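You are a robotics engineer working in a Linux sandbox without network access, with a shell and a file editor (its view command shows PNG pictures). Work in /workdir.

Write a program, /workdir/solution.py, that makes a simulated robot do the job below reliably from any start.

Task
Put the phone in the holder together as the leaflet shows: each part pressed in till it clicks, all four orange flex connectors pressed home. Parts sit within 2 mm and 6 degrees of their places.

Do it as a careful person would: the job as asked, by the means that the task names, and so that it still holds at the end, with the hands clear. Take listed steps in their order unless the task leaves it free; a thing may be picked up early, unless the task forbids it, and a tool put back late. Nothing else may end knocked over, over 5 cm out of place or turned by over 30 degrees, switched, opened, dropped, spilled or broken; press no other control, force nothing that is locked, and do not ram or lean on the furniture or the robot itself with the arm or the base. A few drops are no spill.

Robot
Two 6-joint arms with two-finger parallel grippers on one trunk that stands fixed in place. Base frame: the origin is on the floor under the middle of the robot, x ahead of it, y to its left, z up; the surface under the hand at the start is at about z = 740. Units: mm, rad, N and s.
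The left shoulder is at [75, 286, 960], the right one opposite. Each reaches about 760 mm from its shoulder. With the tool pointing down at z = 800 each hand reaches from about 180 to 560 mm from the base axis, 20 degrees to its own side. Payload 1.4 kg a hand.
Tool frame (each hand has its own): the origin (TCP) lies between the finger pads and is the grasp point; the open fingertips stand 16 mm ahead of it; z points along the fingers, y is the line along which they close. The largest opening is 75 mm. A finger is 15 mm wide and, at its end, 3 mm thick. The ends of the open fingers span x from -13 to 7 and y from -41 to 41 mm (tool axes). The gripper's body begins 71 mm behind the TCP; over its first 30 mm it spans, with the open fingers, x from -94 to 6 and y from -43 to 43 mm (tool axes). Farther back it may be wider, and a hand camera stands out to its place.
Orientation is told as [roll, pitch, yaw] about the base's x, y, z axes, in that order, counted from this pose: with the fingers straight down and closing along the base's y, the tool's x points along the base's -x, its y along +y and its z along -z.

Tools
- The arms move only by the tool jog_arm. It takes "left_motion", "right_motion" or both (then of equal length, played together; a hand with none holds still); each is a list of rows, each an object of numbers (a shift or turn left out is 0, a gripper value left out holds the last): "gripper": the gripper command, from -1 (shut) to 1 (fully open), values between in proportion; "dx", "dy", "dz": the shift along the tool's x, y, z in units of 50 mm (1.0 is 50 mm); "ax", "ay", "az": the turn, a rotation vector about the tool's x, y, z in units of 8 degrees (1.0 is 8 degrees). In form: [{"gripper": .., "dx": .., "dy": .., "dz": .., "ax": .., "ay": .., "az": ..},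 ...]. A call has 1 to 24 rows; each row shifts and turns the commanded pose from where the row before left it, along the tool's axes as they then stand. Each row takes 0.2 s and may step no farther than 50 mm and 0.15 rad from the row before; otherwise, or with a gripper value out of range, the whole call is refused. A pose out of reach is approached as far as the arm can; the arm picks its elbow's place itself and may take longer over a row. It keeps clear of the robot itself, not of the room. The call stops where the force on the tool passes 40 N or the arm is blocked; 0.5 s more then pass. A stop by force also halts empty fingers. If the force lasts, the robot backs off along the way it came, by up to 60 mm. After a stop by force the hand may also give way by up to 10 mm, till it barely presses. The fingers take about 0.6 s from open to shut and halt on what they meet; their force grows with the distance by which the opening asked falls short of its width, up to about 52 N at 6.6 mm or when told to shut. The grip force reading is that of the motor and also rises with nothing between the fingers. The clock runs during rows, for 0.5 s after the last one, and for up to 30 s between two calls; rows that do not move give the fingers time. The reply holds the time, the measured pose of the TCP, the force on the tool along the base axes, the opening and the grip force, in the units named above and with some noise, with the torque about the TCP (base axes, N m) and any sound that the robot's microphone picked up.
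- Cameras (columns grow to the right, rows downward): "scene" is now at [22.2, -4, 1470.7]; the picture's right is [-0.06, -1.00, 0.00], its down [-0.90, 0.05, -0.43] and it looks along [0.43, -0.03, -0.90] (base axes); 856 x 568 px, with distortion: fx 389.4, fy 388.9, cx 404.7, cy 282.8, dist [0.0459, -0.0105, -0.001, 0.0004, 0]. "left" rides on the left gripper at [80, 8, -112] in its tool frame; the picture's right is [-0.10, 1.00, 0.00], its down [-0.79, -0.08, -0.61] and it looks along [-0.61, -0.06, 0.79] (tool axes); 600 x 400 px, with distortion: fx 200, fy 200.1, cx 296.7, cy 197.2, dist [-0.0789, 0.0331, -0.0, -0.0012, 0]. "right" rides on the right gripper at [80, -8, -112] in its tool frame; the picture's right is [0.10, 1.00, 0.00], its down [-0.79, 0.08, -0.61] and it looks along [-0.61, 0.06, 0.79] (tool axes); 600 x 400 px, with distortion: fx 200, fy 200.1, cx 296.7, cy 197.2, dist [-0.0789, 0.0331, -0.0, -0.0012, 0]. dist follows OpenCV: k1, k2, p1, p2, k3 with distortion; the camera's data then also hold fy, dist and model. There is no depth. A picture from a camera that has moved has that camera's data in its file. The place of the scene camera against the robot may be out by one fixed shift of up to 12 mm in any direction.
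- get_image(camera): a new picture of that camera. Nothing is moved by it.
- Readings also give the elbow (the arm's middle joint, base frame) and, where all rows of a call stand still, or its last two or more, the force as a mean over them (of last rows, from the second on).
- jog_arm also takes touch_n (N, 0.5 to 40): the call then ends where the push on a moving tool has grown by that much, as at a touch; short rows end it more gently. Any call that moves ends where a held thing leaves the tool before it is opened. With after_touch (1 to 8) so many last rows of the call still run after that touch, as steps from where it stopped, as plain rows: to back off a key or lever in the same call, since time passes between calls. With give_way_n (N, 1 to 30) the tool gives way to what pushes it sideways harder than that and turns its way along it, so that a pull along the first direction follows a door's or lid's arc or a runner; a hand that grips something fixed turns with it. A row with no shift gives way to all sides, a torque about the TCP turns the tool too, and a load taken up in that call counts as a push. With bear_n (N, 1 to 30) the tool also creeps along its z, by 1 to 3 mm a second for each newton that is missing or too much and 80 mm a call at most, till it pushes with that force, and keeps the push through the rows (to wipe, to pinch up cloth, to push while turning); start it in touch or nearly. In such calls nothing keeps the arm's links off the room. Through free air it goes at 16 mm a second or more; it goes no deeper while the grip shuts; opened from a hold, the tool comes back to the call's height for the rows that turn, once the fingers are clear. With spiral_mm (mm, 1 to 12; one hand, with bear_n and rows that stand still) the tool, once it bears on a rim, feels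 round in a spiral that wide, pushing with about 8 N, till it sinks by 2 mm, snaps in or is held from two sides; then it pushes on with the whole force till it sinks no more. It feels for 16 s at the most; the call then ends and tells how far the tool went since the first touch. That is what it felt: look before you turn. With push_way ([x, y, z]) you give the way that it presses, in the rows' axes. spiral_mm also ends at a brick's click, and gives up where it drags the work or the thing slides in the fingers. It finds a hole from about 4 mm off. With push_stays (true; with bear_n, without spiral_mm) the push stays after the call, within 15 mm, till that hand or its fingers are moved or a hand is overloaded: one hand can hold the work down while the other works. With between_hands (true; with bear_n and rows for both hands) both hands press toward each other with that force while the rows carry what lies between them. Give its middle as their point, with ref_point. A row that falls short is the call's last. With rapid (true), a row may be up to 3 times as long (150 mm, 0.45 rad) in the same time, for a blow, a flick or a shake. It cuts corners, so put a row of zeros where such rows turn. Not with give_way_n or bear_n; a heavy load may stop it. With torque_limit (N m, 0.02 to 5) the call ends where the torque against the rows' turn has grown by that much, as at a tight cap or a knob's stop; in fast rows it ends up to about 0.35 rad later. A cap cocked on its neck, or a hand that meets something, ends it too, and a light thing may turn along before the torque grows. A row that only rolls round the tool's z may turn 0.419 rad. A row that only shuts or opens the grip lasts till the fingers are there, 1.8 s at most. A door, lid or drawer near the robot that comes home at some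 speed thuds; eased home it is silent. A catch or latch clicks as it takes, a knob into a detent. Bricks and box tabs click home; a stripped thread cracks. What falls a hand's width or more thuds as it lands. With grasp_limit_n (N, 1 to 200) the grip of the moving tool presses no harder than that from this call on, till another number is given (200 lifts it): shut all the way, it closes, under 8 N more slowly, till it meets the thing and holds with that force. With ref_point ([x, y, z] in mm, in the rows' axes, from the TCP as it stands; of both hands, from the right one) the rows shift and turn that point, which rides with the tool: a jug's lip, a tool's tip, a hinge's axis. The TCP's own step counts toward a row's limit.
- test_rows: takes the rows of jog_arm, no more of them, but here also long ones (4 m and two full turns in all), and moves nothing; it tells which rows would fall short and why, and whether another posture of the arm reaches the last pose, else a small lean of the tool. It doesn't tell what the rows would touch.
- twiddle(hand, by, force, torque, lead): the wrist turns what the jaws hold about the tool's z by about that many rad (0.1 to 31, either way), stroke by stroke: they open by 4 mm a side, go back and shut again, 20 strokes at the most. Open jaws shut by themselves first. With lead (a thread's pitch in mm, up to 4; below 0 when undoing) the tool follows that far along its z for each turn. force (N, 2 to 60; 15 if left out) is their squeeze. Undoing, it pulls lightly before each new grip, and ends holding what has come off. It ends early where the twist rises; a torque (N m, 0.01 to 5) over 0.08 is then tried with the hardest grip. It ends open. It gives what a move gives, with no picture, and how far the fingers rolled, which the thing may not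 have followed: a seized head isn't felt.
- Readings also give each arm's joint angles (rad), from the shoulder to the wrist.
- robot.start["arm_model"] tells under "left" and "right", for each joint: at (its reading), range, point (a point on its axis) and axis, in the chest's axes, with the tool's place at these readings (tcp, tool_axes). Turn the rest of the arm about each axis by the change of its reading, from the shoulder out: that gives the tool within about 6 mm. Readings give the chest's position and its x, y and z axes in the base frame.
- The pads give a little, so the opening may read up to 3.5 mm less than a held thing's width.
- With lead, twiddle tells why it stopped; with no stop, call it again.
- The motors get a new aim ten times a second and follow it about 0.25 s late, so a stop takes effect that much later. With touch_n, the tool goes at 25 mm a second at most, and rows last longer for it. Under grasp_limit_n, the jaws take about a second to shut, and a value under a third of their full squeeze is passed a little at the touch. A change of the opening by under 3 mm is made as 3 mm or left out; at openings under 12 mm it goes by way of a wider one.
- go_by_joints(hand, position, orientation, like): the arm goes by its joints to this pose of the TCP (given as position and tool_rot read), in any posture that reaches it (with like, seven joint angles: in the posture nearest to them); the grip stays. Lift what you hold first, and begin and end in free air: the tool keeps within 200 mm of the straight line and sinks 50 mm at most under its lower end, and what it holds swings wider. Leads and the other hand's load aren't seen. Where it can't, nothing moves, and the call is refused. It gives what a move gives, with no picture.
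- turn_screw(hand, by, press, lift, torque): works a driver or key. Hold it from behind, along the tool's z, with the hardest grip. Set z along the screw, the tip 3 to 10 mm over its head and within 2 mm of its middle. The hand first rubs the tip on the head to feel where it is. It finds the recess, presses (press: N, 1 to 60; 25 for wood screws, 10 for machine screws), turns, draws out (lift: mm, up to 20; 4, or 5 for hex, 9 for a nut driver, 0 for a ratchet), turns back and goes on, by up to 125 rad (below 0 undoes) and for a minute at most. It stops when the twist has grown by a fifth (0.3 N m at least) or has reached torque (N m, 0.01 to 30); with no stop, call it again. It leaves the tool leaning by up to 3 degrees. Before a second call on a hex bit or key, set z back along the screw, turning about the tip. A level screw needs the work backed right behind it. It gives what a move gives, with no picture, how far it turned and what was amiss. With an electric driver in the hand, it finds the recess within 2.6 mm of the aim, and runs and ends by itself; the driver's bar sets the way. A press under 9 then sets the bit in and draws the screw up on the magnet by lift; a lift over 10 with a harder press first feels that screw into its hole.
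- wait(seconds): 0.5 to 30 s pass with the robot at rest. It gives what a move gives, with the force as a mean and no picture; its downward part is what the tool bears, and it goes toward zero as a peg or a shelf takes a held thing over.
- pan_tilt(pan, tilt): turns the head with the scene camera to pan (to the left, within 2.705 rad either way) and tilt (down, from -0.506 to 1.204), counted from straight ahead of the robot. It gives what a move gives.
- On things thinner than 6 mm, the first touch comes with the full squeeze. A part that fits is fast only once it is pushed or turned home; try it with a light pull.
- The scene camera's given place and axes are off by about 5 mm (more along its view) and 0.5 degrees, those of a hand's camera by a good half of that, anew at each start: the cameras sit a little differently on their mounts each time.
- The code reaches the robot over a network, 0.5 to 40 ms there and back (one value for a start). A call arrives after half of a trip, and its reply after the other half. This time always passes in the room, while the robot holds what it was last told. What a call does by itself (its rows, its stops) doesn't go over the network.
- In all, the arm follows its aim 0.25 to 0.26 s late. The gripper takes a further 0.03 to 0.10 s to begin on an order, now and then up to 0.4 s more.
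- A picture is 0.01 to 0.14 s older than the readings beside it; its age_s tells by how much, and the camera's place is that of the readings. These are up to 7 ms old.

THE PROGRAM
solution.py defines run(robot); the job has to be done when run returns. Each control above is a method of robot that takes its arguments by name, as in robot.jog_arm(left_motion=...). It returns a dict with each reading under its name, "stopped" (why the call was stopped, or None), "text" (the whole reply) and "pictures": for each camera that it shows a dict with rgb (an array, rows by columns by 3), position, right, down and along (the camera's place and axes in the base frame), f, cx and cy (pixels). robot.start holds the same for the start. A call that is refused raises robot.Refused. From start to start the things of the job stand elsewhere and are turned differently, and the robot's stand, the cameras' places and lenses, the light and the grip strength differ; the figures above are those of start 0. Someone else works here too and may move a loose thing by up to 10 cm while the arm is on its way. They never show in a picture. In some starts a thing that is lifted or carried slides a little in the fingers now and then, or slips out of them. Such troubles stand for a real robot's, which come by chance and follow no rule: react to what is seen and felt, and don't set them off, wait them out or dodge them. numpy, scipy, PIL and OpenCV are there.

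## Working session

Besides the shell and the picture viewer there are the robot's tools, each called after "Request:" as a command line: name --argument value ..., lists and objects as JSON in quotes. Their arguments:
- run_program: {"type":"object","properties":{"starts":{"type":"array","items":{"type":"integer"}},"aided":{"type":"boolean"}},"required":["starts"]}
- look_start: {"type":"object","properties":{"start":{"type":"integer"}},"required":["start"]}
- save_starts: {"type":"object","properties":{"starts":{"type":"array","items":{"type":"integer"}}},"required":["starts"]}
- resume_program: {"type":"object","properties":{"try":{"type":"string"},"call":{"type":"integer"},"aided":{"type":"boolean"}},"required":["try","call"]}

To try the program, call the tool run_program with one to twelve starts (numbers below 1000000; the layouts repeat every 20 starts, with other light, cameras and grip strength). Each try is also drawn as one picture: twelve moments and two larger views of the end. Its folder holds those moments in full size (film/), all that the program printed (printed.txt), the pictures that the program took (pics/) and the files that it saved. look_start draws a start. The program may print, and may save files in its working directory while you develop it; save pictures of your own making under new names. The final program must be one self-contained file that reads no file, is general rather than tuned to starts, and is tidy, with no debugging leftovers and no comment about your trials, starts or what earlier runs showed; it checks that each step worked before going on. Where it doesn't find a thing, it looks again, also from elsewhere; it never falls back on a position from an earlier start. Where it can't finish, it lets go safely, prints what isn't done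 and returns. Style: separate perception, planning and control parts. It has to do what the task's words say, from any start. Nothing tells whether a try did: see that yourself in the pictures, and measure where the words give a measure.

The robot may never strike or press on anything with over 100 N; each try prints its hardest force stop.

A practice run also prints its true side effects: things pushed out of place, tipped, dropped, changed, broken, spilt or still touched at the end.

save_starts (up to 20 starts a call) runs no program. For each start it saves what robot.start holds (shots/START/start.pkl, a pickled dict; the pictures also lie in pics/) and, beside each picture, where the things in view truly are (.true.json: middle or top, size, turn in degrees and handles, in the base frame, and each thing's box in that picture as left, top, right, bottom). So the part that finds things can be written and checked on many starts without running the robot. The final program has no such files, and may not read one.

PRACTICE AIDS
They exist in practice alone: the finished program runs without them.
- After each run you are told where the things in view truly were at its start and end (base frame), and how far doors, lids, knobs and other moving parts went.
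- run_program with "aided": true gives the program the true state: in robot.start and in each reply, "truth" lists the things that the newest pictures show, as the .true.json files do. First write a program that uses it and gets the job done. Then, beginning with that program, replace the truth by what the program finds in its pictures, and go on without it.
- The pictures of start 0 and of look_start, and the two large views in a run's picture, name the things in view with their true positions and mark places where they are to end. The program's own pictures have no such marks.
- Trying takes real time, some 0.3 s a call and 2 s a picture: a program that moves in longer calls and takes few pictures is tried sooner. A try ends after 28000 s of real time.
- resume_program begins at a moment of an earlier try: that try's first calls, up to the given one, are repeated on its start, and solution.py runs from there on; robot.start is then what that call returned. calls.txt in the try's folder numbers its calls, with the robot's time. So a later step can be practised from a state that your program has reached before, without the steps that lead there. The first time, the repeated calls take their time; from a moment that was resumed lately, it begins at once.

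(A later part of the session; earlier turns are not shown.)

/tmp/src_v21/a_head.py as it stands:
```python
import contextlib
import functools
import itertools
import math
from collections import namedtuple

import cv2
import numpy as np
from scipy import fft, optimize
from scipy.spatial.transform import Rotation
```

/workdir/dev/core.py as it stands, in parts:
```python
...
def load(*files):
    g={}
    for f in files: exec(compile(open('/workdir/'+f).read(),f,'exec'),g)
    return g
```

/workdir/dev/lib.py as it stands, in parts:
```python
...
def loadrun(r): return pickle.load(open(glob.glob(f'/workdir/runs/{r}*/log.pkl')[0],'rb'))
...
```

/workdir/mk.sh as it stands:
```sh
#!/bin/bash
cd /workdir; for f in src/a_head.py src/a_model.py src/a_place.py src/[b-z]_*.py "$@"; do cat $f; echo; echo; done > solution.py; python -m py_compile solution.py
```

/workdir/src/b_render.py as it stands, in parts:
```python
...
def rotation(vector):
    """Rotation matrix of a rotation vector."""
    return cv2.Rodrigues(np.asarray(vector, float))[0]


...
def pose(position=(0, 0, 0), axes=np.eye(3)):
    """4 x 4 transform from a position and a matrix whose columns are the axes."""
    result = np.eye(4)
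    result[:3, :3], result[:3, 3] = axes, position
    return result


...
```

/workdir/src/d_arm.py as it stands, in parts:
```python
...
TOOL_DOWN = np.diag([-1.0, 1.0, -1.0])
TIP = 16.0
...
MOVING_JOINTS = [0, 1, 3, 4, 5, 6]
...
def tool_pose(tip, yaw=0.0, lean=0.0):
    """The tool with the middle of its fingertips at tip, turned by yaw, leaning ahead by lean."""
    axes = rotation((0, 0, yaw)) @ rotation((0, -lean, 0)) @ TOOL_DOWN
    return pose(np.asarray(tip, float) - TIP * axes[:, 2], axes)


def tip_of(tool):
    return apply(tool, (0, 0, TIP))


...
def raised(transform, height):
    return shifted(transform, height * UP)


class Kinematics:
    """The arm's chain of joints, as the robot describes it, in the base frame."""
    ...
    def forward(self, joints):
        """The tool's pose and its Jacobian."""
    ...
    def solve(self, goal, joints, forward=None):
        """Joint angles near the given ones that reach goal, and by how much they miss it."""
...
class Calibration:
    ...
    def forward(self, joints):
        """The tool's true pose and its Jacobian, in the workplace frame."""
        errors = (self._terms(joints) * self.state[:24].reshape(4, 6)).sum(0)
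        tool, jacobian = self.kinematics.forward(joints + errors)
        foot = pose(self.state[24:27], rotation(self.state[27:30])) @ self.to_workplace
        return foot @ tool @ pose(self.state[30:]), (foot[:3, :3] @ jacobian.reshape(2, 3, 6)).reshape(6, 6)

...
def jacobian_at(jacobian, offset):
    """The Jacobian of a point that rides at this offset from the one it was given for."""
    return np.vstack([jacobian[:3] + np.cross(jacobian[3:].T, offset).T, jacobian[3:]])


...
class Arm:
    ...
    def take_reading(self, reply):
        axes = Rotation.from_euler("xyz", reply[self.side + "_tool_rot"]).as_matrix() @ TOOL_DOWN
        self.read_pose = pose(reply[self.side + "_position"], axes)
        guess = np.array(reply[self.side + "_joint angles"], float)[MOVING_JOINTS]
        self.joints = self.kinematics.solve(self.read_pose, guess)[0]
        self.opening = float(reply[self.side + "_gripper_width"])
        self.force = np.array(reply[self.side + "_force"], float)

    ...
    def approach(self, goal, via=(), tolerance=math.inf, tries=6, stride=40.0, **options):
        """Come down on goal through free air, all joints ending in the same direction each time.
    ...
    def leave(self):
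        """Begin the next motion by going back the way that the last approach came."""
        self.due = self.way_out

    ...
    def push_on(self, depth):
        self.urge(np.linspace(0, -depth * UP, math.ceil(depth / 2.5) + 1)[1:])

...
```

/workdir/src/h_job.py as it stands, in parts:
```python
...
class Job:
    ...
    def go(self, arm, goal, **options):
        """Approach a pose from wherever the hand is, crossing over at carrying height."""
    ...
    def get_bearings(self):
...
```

```bash
cd /workdir && cat src/f_find.py; cat dev/x2.py dev/ed.py; cat dev/tc2.py tc2.py 2>/dev/null
```

```text
# ---------------------------------------------------------------------------
# Perception: finding the workplace and the parts
# ---------------------------------------------------------------------------

SHADE = 0.3             # how much it counts where a picture is only darker than its drawing
CONVINCING = 0.45       # the share of a difference that a part must explain to leave no doubt
FOUND = 0.35            # the same for a part to be found at a new place
PRESENT = 0.25          # the same for a part where it is expected
LEANING = 0.06          # a part tilted by more than this does not lie level
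LARGE = 40              # parts whose length and width add up to more are not mistaken for others
RIDE_UP = 0.7           # shutting fingers lift a part a little
UNDERLAY = Body(Mesh([block("mat", 0, 0, 200, 200, -1, -1)]), pose())

Sighting = namedtuple("Sighting", "gain part view point yaws")
Claim = namedtuple("Claim", "gain share part pose")


def from_above(bodies, marked, half, scale, yaw=0.0):
    """Top view of bodies turned by yaw: x along its rows and y along its columns, scale mm a pixel."""
    lens = Lens(5000 / scale, half[::-1], (2 * half[1] + 1, 2 * half[0] + 1), 0)
    camera = flat_pose(0, 0, 5000, -yaw) @ pose(axes=np.array([[0, 1, 0], [1, 0, 0], [0, 0, -1.0]]))
    return draw(lens, camera, (0, 0, *lens.size), bodies, marked)


def flattened(view, layers, region, scale, height):
    """Layers of a view as they lie on a level plane, and the points of that plane."""
    x0, x1, y0, y1 = region
    points = np.dstack(np.meshgrid(np.arange(x0, x1, scale), np.arange(y0, y1, scale), [height], indexing="ij"))
    pixels = np.float32(view.pixels(points).clip(-9, 9999))
    sigma = 0.4 * scale * view.lens.f / (view.camera[2, 3] - height)
    return [cv2.remap(smooth(layer, sigma), pixels, None, cv2.INTER_LINEAR) for layer in layers], points


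def find_workplace(world, picture):
    """The workplace frame in the robot's base frame, from a scene picture; None if it is not seen."""
    view, scale = View(*straighten(picture), camera_of(picture)), 4.0
    (image,), points = flattened(view, [view.image], (-50, 1000, -800, 800), scale, TABLE + MAT)

    def match(yaw):
        template = tones(from_above([world.fixed], [], (40, 86), scale, yaw)[..., :3])
        _, score, _, (column, row) = cv2.minMaxLoc(cv2.matchTemplate(tones(image), template, cv2.TM_CCOEFF_NORMED))
        return score, yaw, points[row + 40, column + 86]

    rough = max(map(match, np.radians(np.arange(-40, 41, 4))), key=lambda found: found[0])[1]
    score, yaw, point = max(map(match, rough + np.radians(np.arange(-2, 2.1, 0.5))), key=lambda found: found[0])
    return flat_pose(*point[:2], TABLE, yaw) if score > 0.4 else None


def even_out(view, bodies):
    """Give the view a copy of its picture without shade and colour cast, and its usable pixels."""
    usable = view.clear_of_fingers(2) * view.over(*WORKPLACE)
    drawing = smooth(draw(view.lens, view.camera, view.whole, bodies, overlay=view.fingers)[..., :3], view.lens.blur)
    ratio = np.log((np.maximum(smooth(view.image, 0.8), 0) + 4) / (drawing + 4))
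    hue = ratio - ratio.mean(2, keepdims=True)
    hue -= np.median(hue[usable > 0], 0) if usable.any() else 0
    plain = cv2.erode(usable * np.exp(-(hue ** 2).sum(2) / 0.03), np.ones((3, 3), np.uint8))[..., None]
    sums = sum(share * smooth(np.dstack([ratio * plain, plain]), span) for span, share in ((7, 1), (25, 0.1)))
    light = np.exp(sums[..., :3] / (sums[..., 3:] + 1e-9))
    view.even, view.usable = tones(view.image / light), usable


def mismatch(seen, drawn, shade=1.0):
    """Squared difference of two pictures; with shade below 1 it counts less where seen is darker."""
    difference = seen - drawn
    darker = np.minimum(difference.mean(2), 0)
    return (difference ** 2).sum(2) - 3 * (1 - shade) * darker ** 2


def top_views(part, scale, blur):
    """A part seen from above in all its turns: for each, the turn, its tones and its cover."""
    radius, period = np.linalg.norm(part.size[:2]) / 2, 2 * math.pi / part.turns
    half, body = math.ceil(radius / scale) + 1, Body(Mesh(SHAPES[part.name], 0.85), pose())
    count = 1 if part.round else math.ceil(period / min(0.4, 2 * scale / radius))
    for yaw in np.linspace(0, period, count, endpoint=False):
        top = smooth(from_above([UNDERLAY], [body], (half, half), scale, yaw), blur)
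        yield yaw, tones(top[..., :3]), top[..., 3] / 255


def peaks(scores, radius, most):
    """The highest scores of a map that lie a radius apart, each with its cell."""
    for _ in range(most):
        _, score, _, (column, row) = cv2.minMaxLoc(scores)
        if score > 1000:
            yield score, (row, column)
        cv2.circle(scores, (column, row), radius, 0, -1)


def strangeness(view, bodies, region, scale):
    """A view laid flat on a region: its tones, how they differ from the bodies', their weight, the points."""
    strange = mismatch(view.even, view.drawn(view.whole, bodies)[0], SHADE)
    (image, change, weight), points = flattened(view, [view.even, strange, view.usable], region, scale, 9.0)
    return image, change, weight * (np.linalg.norm(points - view.camera[:3, 3], axis=2) < 330) * scale ** 2, points


def likenesses(view, bodies, part, region, most):
    """The places of a region where a view shows something most like the part lying level."""
    scale = max(0.9, np.linalg.norm(part.size[:2]) / 26)
    image, change, weight, points = strangeness(view, bodies, region, scale)
    yaws, tops, covers = zip(*top_views(part, scale, 0.4 + 0.9 * view.lens.blur / scale))
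    plain, half = tops[0][0, 0], len(tops[0]) // 2
    change = np.minimum(change, 1.3 * mismatch(tops[0], plain).max())
    layers = np.dstack([2 * (image - plain), change - mismatch(image, plain), -np.ones_like(weight)])
    shape = [fft.next_fast_len(count + 2 * half, True) for count in weight.shape]
    spectra, gains = fft.rfft2(np.moveaxis(layers, 2, 0) * weight, shape), []
    for top, cover in zip(tops, covers):
        kernels = np.moveaxis(np.dstack([top - plain, np.ones_like(cover), mismatch(top, plain)]), 2, 0) * cover
        gain = fft.irfft2((spectra * fft.rfft2(kernels[:, ::-1, ::-1], shape)).sum(0), shape)
        gains.append(gain[half:half + weight.shape[0], half:half + weight.shape[1]])
    turns = np.argmax(gains, 0)
    return [Sighting(gain, part, view, points[cell], [yaws[turns[cell]]])
            for gain, cell in peaks(np.max(gains, 0), half, most)]


def oddities(view, bodies, part, region, most):
    """The places of a region where a view shows anything unknown of about the part's size."""
    _, change, weight, points = strangeness(view, bodies, region, 1.0)
    size, period = np.linalg.norm(part.size[:2]), 2 * math.pi / part.turns
    yaws = [0.0] if part.round else np.arange(0, period - 0.1, math.pi / 6)
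    return [Sighting(gain, part, view, points[cell], yaws)
            for gain, cell in peaks(smooth(np.minimum(change, 5000) * weight, size / 4) * 10, round(size), most)]


def evidence(world, part, at, views):
    """How much a part at this pose explains in the views: the gain, and its share of all there is."""
    others, before, after = world.bodies(part), 0.0, 0.0
    for view in views:
        window = view.window(apply(at, part.box), 4)
        if window:
            seen, usable = crop(view.even, window), crop(view.usable, window)
            drawn, cover = view.drawn(window, others, world.bodies_of(part, at))
            near = usable * (smooth(cover, 1.5) > 0.05)
            dulling = view.drawn(window, others, world.bodies_of(part, at, dull=True))[0] - drawn
            for change, low, high in ((dulling, -0.6, 1.1), (np.dstack([cover] * 3), -20, 30)):
                weighed = change * usable[..., None]
                drawn += change * np.clip(((seen - drawn) * weighed).sum() / ((change * weighed).sum() + 3), low, high)
            before += (near * mismatch(seen, view.drawn(window, others)[0], SHADE)).sum()
            after += (near * mismatch(seen, drawn, 1 - (1 - SHADE) * (1 - cover))).sum()
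    return before - after, (before - after) / (before + 10000)


def resting(relief, part, at):
    """The pose in which a part comes to rest when it is let down from this one."""
    level, points = flat_pose(*at[:2, 3], 0, yaw_of(at)), apply(at, part.underside)
    heights = relief.under(points)
    if np.ptp(heights) < 0.1:
        return raised(level, heights.max())
    arms = np.c_[np.ones(len(points)), points[:, :2] - level[:2, 3]]
    height, along, across = optimize.linprog([1, 0, 0], -arms, -heights, bounds=[(0, None), (-1, 1), (-1, 1)]).x
    return nudged(level, np.r_[0, 0, height, unit((across, -along, 0)) * math.atan(math.hypot(along, across))])


def can_rest(relief, part, at):
    """Whether the part would stay at this pose or at one very near it."""
    rests = (resting(relief, part, shifted(at, (x, y, 0))) for x, y in [(0, 0)] + corners(0.7, 0.7))
    return any(abs(rest[2, 3] - at[2, 3]) < 1.2 and rest[:3, 2] @ at[:3, 2] > 0.97 for rest in rests)


def ways_to_lie(relief, part, eye, point, yaw):
    """The poses, level or leaning, in which a part may lie whose top is seen at point from eye."""
    def seen_at(height):
        spot = eye + (point - eye) * (height + part.flank - eye[2]) / (point[2] - eye[2])
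        return flat_pose(*spot[:2], height, yaw)

    ways = {}
    for height in np.arange(0.0, 27.0):
        rest = resting(relief, part, seen_at(height))
        leaning = tilt_of(rest) > LEANING
        miss = abs(rest[2, 3] - height)
        if miss < 2.5:
            key = "leaning" if leaning else round(rest[2, 3] / 2.5)
            ways[key] = min(ways.get(key, (9,)), (miss, height, rest if leaning else seen_at(rest[2, 3])))
    for height in (MAT, POST):
        if (np.abs(relief.under(apply(seen_at(height), part.underside)) - height) < 0.1).mean() > 0.4:
            ways.setdefault(round(height / 2.5), (0, height, seen_at(height)))
    return [way[2] for way in ways.values()]


def refined(world, part, relief, at, views):
    """A part's pose fitted to the views in its own plane; if it leans, that follows its supports."""
    at = fit_part(world, part, at, views, FLAT, (2, 2, 0.2))
    if tilt_of(at) > LEANING and part.size[:2].min() > 12:
        return fit_part(world, part, at, views, np.eye(6), (2, 2, 1.5, 0.12, 0.12, 0.2))
    for _ in range(2 * (tilt_of(at) > LEANING)):
        rest = resting(relief, part, at)
        if tilt_of(rest) > LEANING:
            at = fit_part(world, part, rest, views, FLAT, (2, 2, 0.2), (0.0,))
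    return at


def settle(world, part, relief, views, eye, point, yaws):
    """The pose that explains the views best for a part seen at point, with its evidence."""
    best = Claim(0.0, 0.0, part, None)
    for way in (way for yaw in yaws for way in ways_to_lie(relief, part, eye, point, yaw)):
        at = refined(world, part, relief, way, views)
        gain, share = evidence(world, part, at, views)
        gain *= 1 if can_rest(relief, part, at) else 0.85
        if gain > best.gain:
            best = Claim(gain, share, part, at)
    return best


def claims(world, sightings, views):
    """The poses that the views bear out, among those that the sightings suggest."""
    relief, tried = Relief(world.bodies()) if sightings else None, []
    for sighting in sorted(sightings, key=lambda sighting: -sighting.gain):
        gain, part, view, point, yaws = sighting
        near = [s for s in tried if np.linalg.norm(s.point - point) < max(7, s.part.size[:2].min() / 2)]
        if sum(s.part is part for s in near) < 2 and all(gain > 0.25 * s.gain for s in near):
            tried.append(sighting)
            claim = settle(world, part, relief, views, view.camera[:3, 3], point, yaws)
            if claim.share > FOUND and not part.ruled_out(claim.pose):
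                yield claim


def clash(one, other):
    """Whether two claims cannot both be true."""
    return one.part is other.part or any(
        (np.abs(apply(inverse(a.pose) @ b.pose, (0, 0, 0)))[:2] < a.part.size[:2] / 2 + 2).all()
        for a, b in ((one, other), (other, one)))


def best_together(options):
    """The claims that can all be true and together explain the most."""
    if not options:
        return []
    pairs = np.eye(len(options))
    rules = [pairs[i] + pairs[k] for i, k in itertools.combinations(range(len(options)), 2)
             if clash(options[i], options[k])]
    chosen = optimize.milp([-claim.gain for claim in options], integrality=1, bounds=(0, 1),
                           constraints=(np.array([*pairs, *rules]), 0, 1)).x
    return [claim for claim, share in zip(options, chosen) if share > 0.5]


def find_parts(world, parts, views, region, thorough=True):
    """Look for these parts in the views: the large ones, the small ones, then whatever is left over."""
    for limit, spot in ((LARGE, likenesses), (0, likenesses), (0, oddities))[:2 + thorough]:
        missing = [part for part in parts if part.pose is None and part.size[:2].sum() > limit]
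        most, bodies = min(len(missing) + 1, 6 if spot is likenesses else 3), world.bodies()
        sightings = [s for part in missing for view in views for s in spot(view, bodies, part, region, most)]
        for claim in best_together(list(claims(world, sightings, views))):
            claim.part.pose, claim.part.views = claim.pose, list(views)


def survey(world, part, views, region):
    """Look for a part in a region; on a mat, for all that belong there, whatever was known of them."""
    wanted = [other for other in world.parts.values() if not other.done
              and (other is part or region == mat_region(math.copysign(1, other.post[1, 3])))]
    known = {other: other.pose for other in wanted
             if other.pose is not None and evidence(world, other, other.pose, views)[1] >= 0}
    for other in wanted:
        other.surveyed = True
        if other not in known or other.size[:2].sum() <= LARGE:
            other.pose = None
    find_parts(world, wanted, views, region)
    for other, at in known.items():
        rivals = [Claim(0, 0, rival, rival.pose) for rival in wanted if rival.pose is not None]
        if not any(clash(Claim(0, 0, other, at), rival) for rival in rivals):
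            other.pose = at


def confirm(world, part, view):
    """Find a part anew in a close view, near where it is thought to be; else its place is unknown."""
    top, relief = apply(part.pose, (0, 0, part.flank)), Relief(world.bodies(part))
    views = part.views[-3:] + [view]
    at = None if part.over_seat else settle(world, part, relief, views, view.camera[:3, 3], top, [yaw_of(part.pose)]).pose
    at = fit_part(world, part, part.pose if at is None else at, [view], FLAT, (1.0, 1.0, 0.03), (0.0,))
    part.pose, part.views = at, views
    if evidence(world, part, at, [view])[1] < PRESENT:
        part.lose(at[:2, 3] if part.over_seat else None)


def in_hand(world, part, tool, hold, view):
    """A held part's pose in the tool frame, as a view shows it between the fingers."""
    across = hold[1, :3] * (1, 1, 0)
    basis = np.array([np.r_[np.cross(across, UP), 0, 0, 0], np.r_[UP, 0, 0, 0], np.r_[0, 0, 0, across]])
    at = fit_part(world, part, raised(tool @ hold, RIDE_UP), [view], basis, (0.45, 0.5, 0.06))
    return pose((inverse(tool) @ at)[:3, 3], hold[:3, :3])


def keep_track(world, view, target):
    """Forget the loose parts that a view shows to be gone, and look in it for those not known."""
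    loose = [part for part in world.parts.values() if not part.done]
    for part in loose:
        if part is not target and part.pose is not None and in_plain_sight(view, part):
            if evidence(world, part, part.pose, [view])[1] < 0:
                part.lose()
    side = math.copysign(1, view.camera[1, 3])
    find_parts(world, [part for part in loose if part.pose is None and part.surveyed], [view], mat_region(side), False)


def in_plain_sight(view, part):
    columns, rows = np.int32(view.pixels(apply(part.pose, part.box))).T
    inside = ((columns >= 0) & (columns < view.lens.size[0]) & (rows >= 0) & (rows < view.lens.size[1])).all()
    near = np.linalg.norm(part.pose[:3, 3] - view.camera[:3, 3]) < 240
    return inside and near and view.usable[rows, columns].all()


def mat_region(side):
    return (-185, 100, 108, 375) if side > 0 else (-185, 100, -375, -108)


def flap_angle(world, flap, view):
    """How far a connector stands open in a view."""
    sweep = [(x, y, z) for x in (-flap.width / 2, flap.width / 2) for y in (-7, FLAP_LENGTH) for z in (0, FLAP_LENGTH)]
    window = view.window(apply(flap.hinge, sweep), 4)

    def misfit(angle):
        flap.angle = angle
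        drawn = view.drawn(window, world.bodies())[0]
        return (compare(view.seen(window), drawn, crop(view.valid, window), 6)[0] ** 2).sum()
    return min(np.arange(0, 2.3, 0.15), key=misfit)
import pickle, time
LOG=[]; PICS=[]; EV=[]
LAYOUTS=[(376,0),(526,100),(376,100),(476,-50),(426,100),(376,150),(426,50),(376,-50),(476,0),(476,100),(476,50)]
def f1(a,n=1):
    if isinstance(a,(np.ndarray,float,np.floating)): return str(np.round(np.asarray(a,float),n).tolist()).replace(', ',' ').replace('.0 ',' ').replace('-0 ','0 ').replace('.0]',']')
    return str(a)
class Spy:
    def __init__(s,r):
        s.r=r; s.start=r.start; s.Refused=r.Refused; s.truth={t['name']:t for t in r.start.get('truth',[])}; s.clock=0; s.fresh=set(); s.origin=(0,0); s.out=open('notes.txt','w')
    def __getattr__(s,n):
        def call(**kw):
            out=getattr(s.r,n)(**kw)
            if n=='get_image':
                s.pic=out['pictures'][kw['camera']]; s.fresh={t['name'] for t in out.get('truth') or []}
                for t in out.get('truth') or []: s.truth[t['name']]=t
                if kw['camera']=='scene' and s.truth and s.origin==(0,0): s.origin=max(LAYOUTS,key=lambda o:sum(np.hypot(t['centre'][0]-o[0]-p[0],t['centre'][1]-o[1]-p[1])<4 for t in s.truth.values() for p in POSTS.values()))
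            s.clock=out.get('clock',s.clock)
            LOG.append((n,kw,{k:v for k,v in out.items() if k not in('pictures','text')}))
            if n!='get_image':
                extra=[l for l in out['text'].split('\n') if not l.startswith(('clock','left_','right_','chest','head','truth','left joints','right joints','heard','stops so far'))]
                if extra: note('>>',' | '.join(extra)[:200],loud=True)
                if out.get('heard') and 'snap' not in str(out['heard']): note('HEARD',out['heard'],loud=True)
            return out
        return call
def note(tag,*a,loud=False):
    line=' '.join([f'{SPY.clock:.0f} c{len(LOG)} p{len(PICS)-1}',tag,*map(f1,a)]); SPY.out.write(line+'\n'); SPY.out.flush()
    if loud: print(line[:160])
def tr(name,at=None):
    if name not in SPY.fresh: return 'T?'
    t=SPY.truth[name]; c=np.array(t['centre'],float)-(*SPY.origin,740)
    if at is None: return f"T {c[0]:.0f} {c[1]:.0f} {c[2]:.0f} y{t.get('yaw',-90)+90} t{t.get('tilt')} {t.get('now','')}"
    p=JOB.world.parts[name]; e=c-apply(at,(0,0,p.size[2]/2))
    return f"T{f1(e)} y{57.3*wrapped(math.radians(t['yaw']+90)-yaw_of(at),2*math.pi/min(p.turns,4)):.0f} t{t['tilt']}/{57.3*tilt_of(at):.0f}"
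def wrap(owner,name):
    def deco(f):
        old=getattr(owner,name) if owner else globals()[name]
        new=lambda *a,**k: f(old,*a,**k)
        setattr(owner,name,new) if owner else globals().__setitem__(name,new)
    return deco
@wrap(Job,'look')
def _(old,job,arm,held=(),view=None):
    v=old(job,arm,held,view); W=job.world
    PICS.append(dict(call=len(LOG),side=arm.side,pic=SPY.pic,camera=v.camera,mount=arm.mount,opening=v.opening,blur=arm.blur,joints=arm.joints,surprise=v.surprise,parts={n:p.pose for n,p in W.parts.items()},flaps={n:c.angle for n,c in W.connectors.items()},truth={n:SPY.truth[n] for n in SPY.fresh},tag=TAG[:],hold=HOLD[0] if len(held) else None))
    if len(held): note('held',v.surprise*LEVER,tr(TAG[1],arm.tool@HOLD[0]))
    elif np.abs(v.surprise*LEVER).max()>4 and TAG[0]!='cal': note('surprise',v.surprise*LEVER)
    return v
TAG=['cal','']; HOLD=[None]
@wrap(Job,'calibrate')
def _(old,job,arm):
    h=old(job,arm); note('touch',arm.side,h,arm.force,twist_between(arm.given_mount,arm.mount)*LEVER,arm.blur)
@wrap(Job,'search')
def _(old,job,part):
    TAG[:]='search',part.name; was={n for n,p in job.world.parts.items() if p.pose is not None}; again=part.surveyed
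    old(job,part); note('search',part.name,[n[:5] for n,p in job.world.parts.items() if p.pose is not None and n not in was],part.pose[:3,3],tr(part.name,part.pose),loud=again)
@wrap(None,'confirm')
def _(old,world,part,view):
    before=part.pose; old(world,part,view)
    if part.pose is None: note('GONE',part.name,tr(part.name,before),loud=True)
    else: note('hover',part.name[:8],part.pose[:3,3],twist_between(before,part.pose)[[0,1,2,5]]*(1,1,1,57),f'{evidence(world,part,part.pose,[view])[1]:.2f}',tr(part.name,part.pose))
@wrap(Job,'transfer')
def _(old,job,part):
    TAG[:]='hover',part.name; old(job,part)
@wrap(Job,'pick_up')
def _(old,job,arm,part,grasp):
    n=len(LOG); h=HOLD[0]=old(job,arm,part,grasp); R=grasp.hold
    note('grip',arm.side[0],(h-R)[:3,3],arm.opening,grasp.width,'lean',float(np.arcsin(R[0,2])),'yaw',57*yaw_of(arm.tool@pose(axes=TOOL_DOWN)),'n',len(LOG)-n); TAG[0]='held'; return h
@wrap(Job,'observe')
def _(old,job,arm,part,expected):
    TAG[0]='put'; old(job,arm,part,expected); ref=part.seat if np.linalg.norm((expected-part.seat)[:2,3])<10 else expected
    d=lambda at:np.r_[(at-ref)[:2,3],57.3*wrapped(yaw_of(at)-yaw_of(ref),2*math.pi/part.turns)]
    PICS[-1]['expected']=expected
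    if part.pose is None: note('NOT THERE',part.name,d(expected),tr(part.name,ref),loud=True)
    else: note('put',part.name[:8],d(expected),d(part.pose),f'{evidence(job.world,part,part.pose,part.views)[1]:.2f}',tr(part.name,ref),len(part.views),loud=ref is not expected and off_seat(part)>1)
@wrap(Job,'press')
def _(old,job,arm,limit):
    n=len(LOG); z=tip_of(arm.tool); r=old(job,arm,limit)
    if r and TAG[1] in JOB.world.parts:
        p=JOB.world.parts[TAG[1]]
        for t in LOG[-1][2].get('truth') or []:
            if t['name']==TAG[1]: FINAL[TAG[1]]=(np.zeros(3),57.3*wrapped(math.radians(t['yaw']+90),2*math.pi/min(4,p.turns)),t['tilt']-2)
    note('press',TAG[1][:8],r,arm.force,z,tip_of(arm.tool)-z,'n',len(LOG)-n,loud=len(limit)>1 and (not r or any(len(c[1].get(arm.side+'_motion',()))>10 for c in LOG[n:]))); return r
@wrap(Job,'plug_in')
def _(old,job,flap):
    TAG[:]='flap',flap.name; old(job,flap)
    if flap.base and SPY.truth:
        job.park(job.active); SPY.pan_tilt(pan=0,tilt=0.54); SPY.get_image(camera='scene'); report()
def report():
    for n,p in JOB.world.parts.items():
        if n in SPY.fresh and p.done:
            t=SPY.truth[n]; e=np.array(t['centre'],float)-(*SPY.origin,740)-apply(p.seat,(0,0,p.size[2]/2)); y=57.3*wrapped(math.radians(t['yaw']+90),2*math.pi/min(4,p.turns))
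            FINAL[n]=(e,y,t['tilt'])
FINAL={}
@wrap(None,'flap_angle')
def _(old,world,flap,view):
    a=old(world,flap,view); note('flap',flap.name[:8],float(a),tr(flap.name),loud=a>0.2); return a
@wrap(Job,'back_off')
def _(old,job):
    import sys
    if sys.exc_info()[1]: note('TROUBLE',sys.exc_info()[1],loud=True)
    old(job)
_init=Job.__init__
def init(job,robot):
    global JOB; JOB=job; _init(job,robot)
Job.__init__=init
_run=run
def run(robot):
    global SPY; SPY=Spy(robot); t=time.time()
    try:
        _run(SPY)
        SPY.get_image(camera='scene'); W=JOB.world; report()
        if SPY.truth: note('FINAL unseen',[n[:5] for n in W.parts if n not in FINAL],*[f'{n[:5]} {f1(e)} y{y:.0f} t{t}' for n,(e,y,t) in FINAL.items() if np.abs(e).max()>1.3 or abs(y)>2.5 or t>1],loud=True)
        print('done',sum(p.done for p in W.parts.values()),sum(c.done for c in W.connectors.values()),'clock',round(SPY.clock),'calls',len(LOG),'pics',len(PICS),'real',round(time.time()-t),'cpu',round(time.process_time()))
    finally:
        LOG.append(('origin',{},{'origin':SPY.origin})); pickle.dump((LOG,PICS),open('log.pkl','wb'))
def sub(p,a,b):
    p='/workdir/src/'+p if '/' not in p else p; s=open(p).read(); assert a in s,(p,a); open(p,'w').write(s.replace(a,b))
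def cut(p,a,b,new):
    p='/workdir/src/'+p if '/' not in p else p; s=open(p).read(); i=s.index(a); j=s.index(b,i+1) if b else len(s); open(p,'w').write(s[:i]+new+s[j:])
from lib import *
# tc2.py RUN "calls": readings relative to the first
LOG,PICS=loadrun(sys.argv[1]); O=np.r_[origin_of([('',)],sys.argv[1]),740]; p0=None
for i in eval('np.r_['+sys.argv[2]+']'):
    n,kw,o=LOG[i-1]
    if n=='jog_arm':
        s='left' if 'left_motion' in kw else 'right'; g=[r['gripper'] for r in kw[s+'_motion'] if 'gripper' in r]
        T=pose(o[s+'_position'],Rotation.from_euler('xyz',o[s+'_tool_rot']).as_matrix()@TOOL_DOWN); p=tip_of(T); p0=p if p0 is None else p0
        t=[t for t in o.get('truth') or [] if len(sys.argv)>3 and t['name'].startswith(sys.argv[3])]
        print(i,len(kw[s+'_motion']),rnd((np.array(g)+1)*37.5) or '',rnd(p-p0),rnd(o[s+'_force'],0),o[s+'_gripper_width'],f"T{rnd(np.array(t[0]['centre'])-O,0)} t{t[0]['tilt']}" if t else '',o.get('heard') or '')
    else: print(i,n)
print(s,o[s+'_joint angles'] if n=='jog_arm' else '')
```

```bash
cd /workdir/dev && python tc2.py 023_start211 362:376 vib; grep -n "vibrat\|earphone" ../runs/023_start211/notes.txt | cut -c1-170
```

```text
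362 8  [0, 0, 0] [-5, -6, 1] 13.7 T[27, -58, 20] t0 
363 1 [30] [0.1, -0.1, -0.1] [-2, -1, 0] 30.0 T[27, -58, 20] t0 
364 get_image
365 1 [0] [0.3, -0.3, -0.2] [-1, -1, 0] 0.0 T[27, -58, 20] t0 
366 6  [2.8, -0.1, -8.4] [4, 3, 2] 0.0 T[27, -58, 20] t1 
367 2  [3.2, 0.5, -9.8] [-4, -4, 6] 0.0 T[28, -58, 20] t1 
368 2  [3.5, -0.7, -11.3] [1, 1, 9] 0.0 T[28, -58, 19] t8 
369 2  [3.8, -0.9, -12.1] [-3, -3, 11] 0.0 T[28, -58, 19] t8 
370 1  [4.1, -1.1, -12.6] [-7, -6, 14] 0.0 T[28, -58, 19] t8 
371 1  [4.5, -1.6, -12.9] [0, 2, 17] 0.0 T[28, -57, 19] t8 
372 14  [4.6, -1.7, -13.1] [-10, -7, 15] 0.0 T[29, -57, 19] t8 
373 2  [4.4, -1.6, -13.9] [-8, -6, 17] 0.0 T[29, -57, 19] t8 
374 2  [4.2, -1.7, -14.4] [-5, -3, 21] 0.0 T[29, -57, 19] t8 
375 2  [4, -2.1, -15.1] [-4, 0, 24] 0.0 T[29, -57, 19] t9 
right [0.714, 1.121, 0.0, 0.939, 0.696, 1.894, 0.709]
77:684 c351 p69 hover vibratio [-111.4 -287.1 9.9] [0.6 -0.1 0 0] 0.55 T[-0.6 0.1 0.6] y0 t0/0
80:706 c364 p71 put vibratio [-0.2 -0.3 0] [0.6 0 0] 0.66 T[-0.4 0.3 1.6] y1 t0/0 1
81:725 c377 p71 press vibratio False [-10.1 -4.7 26.8] [32.4 -58.2 25.3] [1.6 -2.2 -7.2] n 11
82:737 c383 p73 put vibratio [0.6 0 0] [0.7 0.1 0] 0.88 T[0.6 0.3 1.6] y-2 t0/0 2
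83:768 c401 p74 press vibratio False [-0.8 1.4 26.7] [27.7 -63.2 24.6] [-0.8 1 -7.6] n 11
84:772 c404 p75 put vibratio [0.7 0.1 0] [0.6 -0.2 0] 0.48 T[0.6 -0.7 1.6] y-2 t0/0 1
85:779 c407 p76 hover vibratio [28.4 -58.6 18.1] [0.5 -0.1 0 0] 0.61 T[-0.4 -0.4 0.4] y-2 t0/0
86:784 c411 p76 TROUBLE the fingers missed the vibration motor
87:797 c419 p79 search vibration motor ['vibra'] [30.3 -61.1 18.5] T[0 -0.2 0] y-8 t18/15
88:809 c422 p80 hover vibratio [30.5 -60.8 18.5] [0.2 0.3 0 0.6] 0.92 T[-0.1 -0.5 0] y-8 t18/18
89:814 c424 p81 hover vibratio [30.3 -60.7 18.3] [-0.1 0.2 -0.2 0.6] 0.88 T[0 -0.5 0.2] y-8 t18/12
91:875 c447 p88 search vibration motor ['vibra'] [27 -58 18.2] T[0 0 0.3] y1 t0/0
92:914 c467 p89 press vibratio False [-2.1 1 29.3] [31 -55.3 23.8] [-0.4 2.6 -8.1] n 13
93:926 c473 p91 put vibratio [-0.3 0.3 0] [0.6 0 0] 0.90 T[0.6 0.3 1.6] y-3 t0/0 2
94:945 c484 p92 press vibratio True [-0.5 -0.5 21.6] [27.8 -63.9 25.6] [-0.6 1.8 -7] n 7
95:953 c487 p93 hover earphone [-48.1 -223.8 3] [0 -0.1 0 -0.5] 0.85 T[0.1 -0.2 0] y0 t0/0
98:970 c498 p95 put earphone [0.3 0.4 0] [-0.6 -0.1 -1.2] 0.88 T[0.4 0.2 1.1] y0 t0/0 1
99:994 c514 p95 press earphone False [-7.5 -6 25.5] [25.8 -72.2 27.1] [0.8 -2.3 -8.2] n 12
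100:997 c517 p96 put earphone [-0.6 -0.1 -1.2] [0.2 0.4 0.6] 0.89 T[0.4 0.2 1.1] y0 t0/0 1
101:1016 c530 p96 press earphone False [-8.9 -3.9 26.8] [26.6 -70.8 26.3] [0.5 -2.7 -7.7] n 11
102:1019 c533 p97 put earphone [0.2 0.4 0.6] [0.3 0.4 1] 0.88 T[0.4 0.2 1.1] y0 t0/0 1
103:1022 c535 p98 hover earphone [22 -71.9 18.1] [0.1 0 0 -0.8] 0.86 T[0 -0.1 -0.1] y-0 t0/0
104:1031 c541 p98 TROUBLE the fingers missed the earphone jack
105:1048 c550 p101 search earphone jack ['earph'] [23.2 -71.8 17.6] T[-0.7 -0.2 0.4] y0 t0/14
106:1048 c550 p101 TROUBLE no way was found to grip the earphone jack and bring it to its seat
107:1067 c558 p104 search earphone jack ['earph'] [23.1 -71.8 17.7] T[-0.7 -0.2 0.4] y1 t0/14
108:1094 c573 p105 press earphone False [-1.3 0.2 25] [26.2 -69.4 25.6] [0.2 1.5 -8] n 11
109:1097 c576 p106 put earphone [1.6 0.4 -0.9] [0.6 -0.4 0.6] 0.91 T[0.4 0.2 0.1] y0 t0/0 1
110:1104 c580 p106 press earphone True [4.4 -3.8 10.4] [26.1 -70.1 26.3] [-0.2 0.8 -5.2] n 2
```

```bash
cd /workdir/dev && cat lib.py | head -40; ls ../runs | tail -30; ls
```

```text
import sys,pickle,time,glob,json,os
sys.path.insert(0,'/workdir/dev')
SRC=['a_head','a_model','a_place','b_render','c_align','d_arm']
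for _f in SRC+sorted(os.path.basename(p)[:-3] for p in glob.glob('/workdir/src/[e-z]_*.py')):
    exec(compile(open(f'/workdir/src/{_f}.py').read(),f'/workdir/src/{_f}.py','exec'))
np.set_printoptions(linewidth=200,suppress=True)
def show(ims,path='/tmp/a.png',s=2,cols=1):
    H=max(p.shape[0] for p in ims); W=max(p.shape[1] for p in ims)
    ims=[np.pad(p,((0,H+1-p.shape[0]),(0,W+1-p.shape[1]),(0,0))) for p in ims]
    ims+=[ims[0]*0]*(-len(ims)%cols)
    im=np.vstack([np.hstack(ims[i:i+cols]) for i in range(0,len(ims),cols)])
    cv2.imwrite(path,cv2.resize(np.uint8(np.clip(im,0,255))[...,::-1],None,fx=s,fy=s,interpolation=cv2.INTER_CUBIC))
def rnd(x,n=1):
    if isinstance(x,(list,tuple,np.ndarray)): return [rnd(a,n) for a in x]
    return x if isinstance(x,str) else (round(float(x),n) if round(float(x),n)%1 else int(round(float(x))))
def loadrun(r): return pickle.load(open(glob.glob(f'/workdir/runs/{r}*/log.pkl')[0],'rb'))
def view_of(P):
    v=View(*straighten(P['pic'],USABLE_ROWS,P['blur']),P['camera'],finger_faces(P['opening'],P['mount'])); v.opening=P['opening']; return v
def world_of(P):
    W=World()
    for n,a in P.get('flaps',{}).items(): W.connectors[n].angle=a
    for n,p in P['parts'].items(): W.parts[n].pose=p
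    return W
def ortho(views,P,half,px,power=8):
    xs=np.arange(half[0],-half[0],-px); ys=np.arange(half[1],-half[1],-px); X,Y=np.meshgrid(xs,ys,indexing='ij')
    pts=apply(P,np.dstack([X,Y,0*X])); acc=0;Wt=1e-30
    for v in views:
        d=v.camera[:3,3]-P[:3,3]; dist=np.linalg.norm(d)
        if (inverse(v.camera)@P)[2,3]<20: continue
        uv=np.float32(v.pixels(pts)); ok=cv2.remap(v.clear_of_fingers(1),uv[...,0],uv[...,1],cv2.INTER_LINEAR)>0.99
        w=ok*(100/dist*(d[2]/dist)**1.5)**power; acc=acc+w[...,None]*cv2.remap(v.image,uv[...,0],uv[...,1],cv2.INTER_CUBIC); Wt=Wt+w
    return acc/Wt[...,None]
def tick(im,half,px,step=5,gamma=1):
    im=np.uint8(255*(np.clip(im,0,255)/255)**gamma).copy(); h,w=im.shape[:2]
    for k in range(-int(half[0]),int(half[0])+1):
        v=int(round((half[0]-k)/px)); cv2.line(im,(0,v),(10 if k%step==0 else 4,v),(255,0,0) if k==0 else (255,255,0) if k%10==0 else (0,0,0))
    for k in range(-int(half[1]),int(half[1])+1):
        u=int(round((half[1]-k)/px)); cv2.line(im,(u,0),(u,10 if k%step==0 else 4),(255,0,0) if k==0 else (255,255,0) if k%10==0 else (0,0,0))
    return im
def tpose(t,O):
015_start44
015_start67
015_start88
016_start100
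016_start111
017_start103
017_start120
018_start140
018_start151
019_start101
019_start160
020_start121
020_start180
021_start102
021_start104
021_start107
021_start108
021_start109
021_start171
022_start108
023_start202
023_start205
023_start206
023_start208
023_start210
023_start211
024_start205
025_start205
026_start205
027_start205
an12.py
an13.py
an14.py
an7.py
an9.py
an9b.py
arm1.py
arm2.py
arm3.py
ba.pkl
ba.py
ba2.pkl
ba2.py
base.py
cams0.pkl
cams2.pkl
cams3.pkl
comp.py
core.py
e1.py
e10.py
e11.py
e12.py
e2.py
e3.py
e4.py
e5.py
e6.py
e7.py
e8.py
e9.py
ed.py
fing.pkl
fing1.py
fit1.py
fit2.py
fit3.py
fit4.py
fit5.py
fit6.py
fit7.py
fitlib.py
fl1.py
geo.py
h1.py
j1.py
lev.pkl
lev.py
lf.py
lg.py
lib.py
m1.pkl
m2.pkl
mkset.py
model0.py
model1.py
model2.py
o1.py
p1.py
p2.py
p3.py
p4.py
p5.py
p6.py
p7.py
pal.py
pal2.py
parts0.py
parts_fit.pkl
pc1.py
pc2.py
pl1.py
q.py
resc.py
s1.py
s2.py
sfm.py
t1.py
tc.py
tc2.py
v1.py
v2.py
x2.py
x3.py
x4.py
x5.py
xbase.py
```

```bash
cd /workdir/dev && cat > k1.py <<'E'
from lib import *
st=pickle.load(open(glob.glob('/workdir/shots/*/start.pkl')[0],'rb'))
chest=pose(st["chest position"],np.array(st["chest axes"],float).T)
KIN={s:Kinematics(st['arm_model'][s],chest) for s in('left','right')}
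X=[];Y=[]
for r in ['023_start202','023_start206','023_start208','023_start210','023_start211']:
    LOG,PICS=loadrun(r); prev={}
    for n,kw,o in LOG:
        if n!='jog_arm': continue
        s='left' if 'left_motion' in kw else 'right'; rows=kw[s+'_motion']; K=KIN[s]
        T=pose(o[s+'_position'],Rotation.from_euler('xyz',o[s+'_tool_rot']).as_matrix()@TOOL_DOWN)
        q=K.solve(T,np.array(o[s+'_joint angles'])[MOVING_JOINTS])[0]; J=K.forward(q)[1]
        tau=J[:3].T@np.array(o[s+'_force'])/1000+J[3:].T@np.array(o[s+'_wrist_torque'])
        p=prev.get(s)
        if p and len(rows)<=2 and all('dz' in x and 'gripper' not in x for x in rows) and o[s+'_gripper_width']<1 and p[3]>6 and not o.get('heard'):
            C=p[0]
            for x in rows: C=C@pose(np.array([x['dx'],x['dy'],x['dz']])*50,rotation(np.radians(8*np.array([x['ax'],x['ay'],x['az']]))))
            qc=K.solve(C,p[1])[0]
            X.append((qc-p[1])-(q-p[1])); Y.append(tau-p[2])
        prev[s]=(T,q,tau,o[s+'_force'][2])
X=np.array(X);Y=np.array(Y);print(len(X))
for k in range(6):
    a=-(X[:,k]@Y[:,k])/(X[:,k]@X[:,k]); print(k,'K',round(a,1),'rms x',X[:,k].std().round(4),'mean',X[:,k].mean().round(4),'tau',Y[:,k].std().round(2),'res',(Y[:,k]+a*X[:,k]).std().round(3))
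E
python k1.py
```

```text
212
0 K -37.7 rms x 0.0009 mean -0.0 tau 0.4 res 0.401
1 K 325.3 rms x 0.0023 mean 0.0029 tau 1.42 res 1.393
2 K -12.0 rms x 0.0042 mean 0.0026 tau 1.86 res 1.849
3 K 32.2 rms x 0.0038 mean -0.0065 tau 1.27 res 1.26
4 K 9.8 rms x 0.0022 mean -0.0003 tau 0.14 res 0.137
5 K 19.5 rms x 0.0011 mean -0.0001 tau 0.16 res 0.159
```

```bash
cd /workdir/dev && cat > k1.py <<'E'
from lib import *
st=pickle.load(open(glob.glob('/workdir/shots/*/start.pkl')[0],'rb'))
chest=pose(st["chest position"],np.array(st["chest axes"],float).T)
KIN={s:Kinematics(st['arm_model'][s],chest) for s in('left','right')}
X=[];Y=[];Z=[];D=[]
for r in ['023_start202','023_start206','023_start208','023_start210','023_start211','021_start102','021_start104','021_start107','021_start109']:
    LOG,PICS=loadrun(r); prev={}; acc=None
    for n,kw,o in LOG:
        if n!='jog_arm': continue
        s='left' if 'left_motion' in kw else 'right'; rows=kw[s+'_motion']; K=KIN[s]
        T=pose(o[s+'_position'],Rotation.from_euler('xyz',o[s+'_tool_rot']).as_matrix()@TOOL_DOWN)
        q=K.solve(T,np.array(o[s+'_joint angles'])[MOVING_JOINTS])[0]; J=K.forward(q)[1]
        F=np.array(o[s+'_force'])
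        tau=J[:3].T@F/1000+J[3:].T@np.array(o[s+'_wrist_torque'])
        p=prev.get(s)
        if p and len(rows)<=2 and all('dz' in x and 'gripper' not in x for x in rows) and o[s+'_gripper_width']<1 and not o.get('heard'):
            C=p[0]
            for x in rows: C=C@pose(np.array([x['dx'],x['dy'],x['dz']])*50,rotation(np.radians(8*np.array([x['ax'],x['ay'],x['az']]))))
            qc=K.solve(C,p[1])[0]
            if acc is None: acc=np.zeros((4,6))
            acc+=[(qc-p[1])-(q-p[1]),tau-p[2],jacobian_at(J,TIP*T[:3,2])[2]/1000*(F[2]-p[3]),np.r_[tip_of(T)-tip_of(p[0]),F[2]-p[3],0,0]]
        elif acc is not None:
            if acc[3,3]>12: X.append(acc[0]);Y.append(acc[1]);Z.append(acc[2]);D.append(acc[3])
            acc=None
        prev[s]=(T,q,tau,F[2])
X=np.array(X);Y=np.array(Y);Z=np.array(Z);D=np.array(D);print(len(X))
for k in range(6):
    a=-(X[:,k]@Y[:,k])/(X[:,k]@X[:,k]); print(k,'K',round(a,1),'x',X[:,k].mean().round(4),X[:,k].std().round(4),'tau',Y[:,k].mean().round(2),Y[:,k].std().round(2),'res',(Y[:,k]+a*X[:,k]).std().round(3),'ideal tau',Z[:,k].mean().round(2),Z[:,k].std().round(2))
print(D.mean(0),D.std(0))
E
python k1.py
```

```text
65
0 K 230.6 x 0.0003 0.0014 tau -0.17 0.6 res 0.519 ideal tau 0.0 0.0
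1 K 465.6 x 0.0177 0.0059 tau -8.52 2.74 res 2.082 ideal tau -8.19 2.37
2 K 317.5 x 0.0125 0.0073 tau -4.82 2.22 res 2.493 ideal tau -4.17 1.2
3 K -5.4 x -0.0357 0.014 tau -0.25 1.36 res 1.369 ideal tau 0.24 0.55
4 K 11.7 x -0.0012 0.0062 tau -0.13 0.17 res 0.145 ideal tau -0.26 0.33
5 K -17.9 x -0.0013 0.0023 tau 0.03 0.17 res 0.16 ideal tau 0.01 0.02
[-1.08720852  0.13607818 -6.05703596 19.19846154  0.          0.        ] [1.25184013 1.16681837 1.45233083 5.15001097 0.         0.        ]
```

```bash
cd /workdir && cat > dev/x6.py <<'E'
import pickle
def run(robot):
    job=Job(robot); job.get_bearings(); out=[]
    arm=job.active
    def rec(tag):
        r=robot.jog_arm(**{arm.side+'_motion':[{},{}]}); arm.take_reading(r)
        out.append((tag,arm.command.copy(),arm.joints.copy(),arm.force.copy(),np.array(r[arm.side+'_wrist_torque']),arm.kinematics.forward(arm.joints)))
    for spot in [(-100,85)]:
        goal=tool_pose((*spot,0))
        job.go(arm,raised(goal,2),tolerance=1.0)
        rec('free')
        for k in range(8):
            arm.push_on(2.5); rec('push')
            if arm.force[2]>24: break
        base=arm.command-arm.sag
        for j,amp in ((3,0.16),(4,0.16),(0,0.012),(5,0.1)):
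            for s in (0.25,0.5,0.75,1,0.5,0,-0.25,-0.5,-0.75,-1,-0.5,0):
                q=base.copy(); q[j]+=amp*s
                try: arm.run([q])
                except Trouble as t: print(t)
                rec((j,amp*s))
        arm.leave(); arm.approach(raised(goal,20))
    pickle.dump(out,open('k.pkl','wb'))
E
./mk.sh dev/x6.py
```

```text
(no output)
```

Request:
run_program --starts '[205]' --aided true

```text
start 205: the program ran to its end; ended at 144 s after 140 calls; force stops 0; side effects: none; picture: runs/028_start205/film.png
truly, at the start (base frame, mm): earpiece middle [351.0, 382.0, 745.0], turned -110.0 degrees; light sensor middle [311.0, 375.0, 752.0], turned -85.0 degrees; logic board middle [466.0, 265.0, 751.0], turned -95.0 degrees; copper shield middle [339.0, 285.0, 744.0], turned -101.0 degrees; tin shield middle [403.0, 258.0, 744.0], turned -82.0 degrees; main camera middle [397.0, 356.0, 745.0], turned -78.0 degrees; wide-angle camera middle [414.0, 325.0, 752.0], turned -95.0 degrees; port board middle [313.0, -93.0, 745.0], turned -82.0 degrees; brass shield middle [372.0, -174.0, 744.0], turned -81.0 degrees; vibration motor middle [314.0, -187.0, 752.0], turned -90.0 degrees; loudspeaker middle [406.0, -87.0, 745.0], turned -106.0 degrees; earphone jack middle [358.0, -123.0, 745.0], turned -81.0 degrees; pouch battery middle [469.0, -89.0, 752.0], turned -92.0 degrees; camera cover middle [483.0, 371.0, 750.0], turned -83.0 degrees; speaker cover middle [468.0, -187.0, 750.0], turned -94.0 degrees; display connector middle [431.0, 128.0, 765.0], turned to 120.0 degrees (shut 0.0, open 125.0)
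truly, at the end (base frame, mm): selfie camera middle [311.0, 255.0, 752.0], turned -82.0 degrees; earpiece middle [351.0, 382.0, 745.0], turned -110.0 degrees; light sensor middle [311.0, 375.0, 752.0], turned -85.0 degrees; logic board middle [466.0, 265.0, 751.0], turned -95.0 degrees; copper shield middle [339.0, 285.0, 744.0], turned -101.0 degrees; tin shield middle [403.0, 258.0, 744.0], turned -82.0 degrees; main camera middle [397.0, 356.0, 745.0], turned -78.0 degrees; wide-angle camera middle [414.0, 325.0, 752.0], turned -95.0 degrees; port board middle [313.0, -93.0, 745.0], turned -82.0 degrees; brass shield middle [372.0, -174.0, 744.0], turned -81.0 degrees; vibration motor middle [314.0, -187.0, 752.0], turned -90.0 degrees; loudspeaker middle [406.0, -87.0, 745.0], turned -106.0 degrees; earphone jack middle [358.0, -123.0, 745.0], turned -81.0 degrees; pouch battery middle [469.0, -89.0, 752.0], turned -92.0 degrees; camera cover middle [483.0, 371.0, 750.0], turned -83.0 degrees; speaker cover middle [468.0, -187.0, 750.0], turned -94.0 degrees
truly, parts that move: display connector turns from 0 (shut) to 125 (open) degrees: 120 at the start, 120 to 120 on the way, 120 at the end
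```

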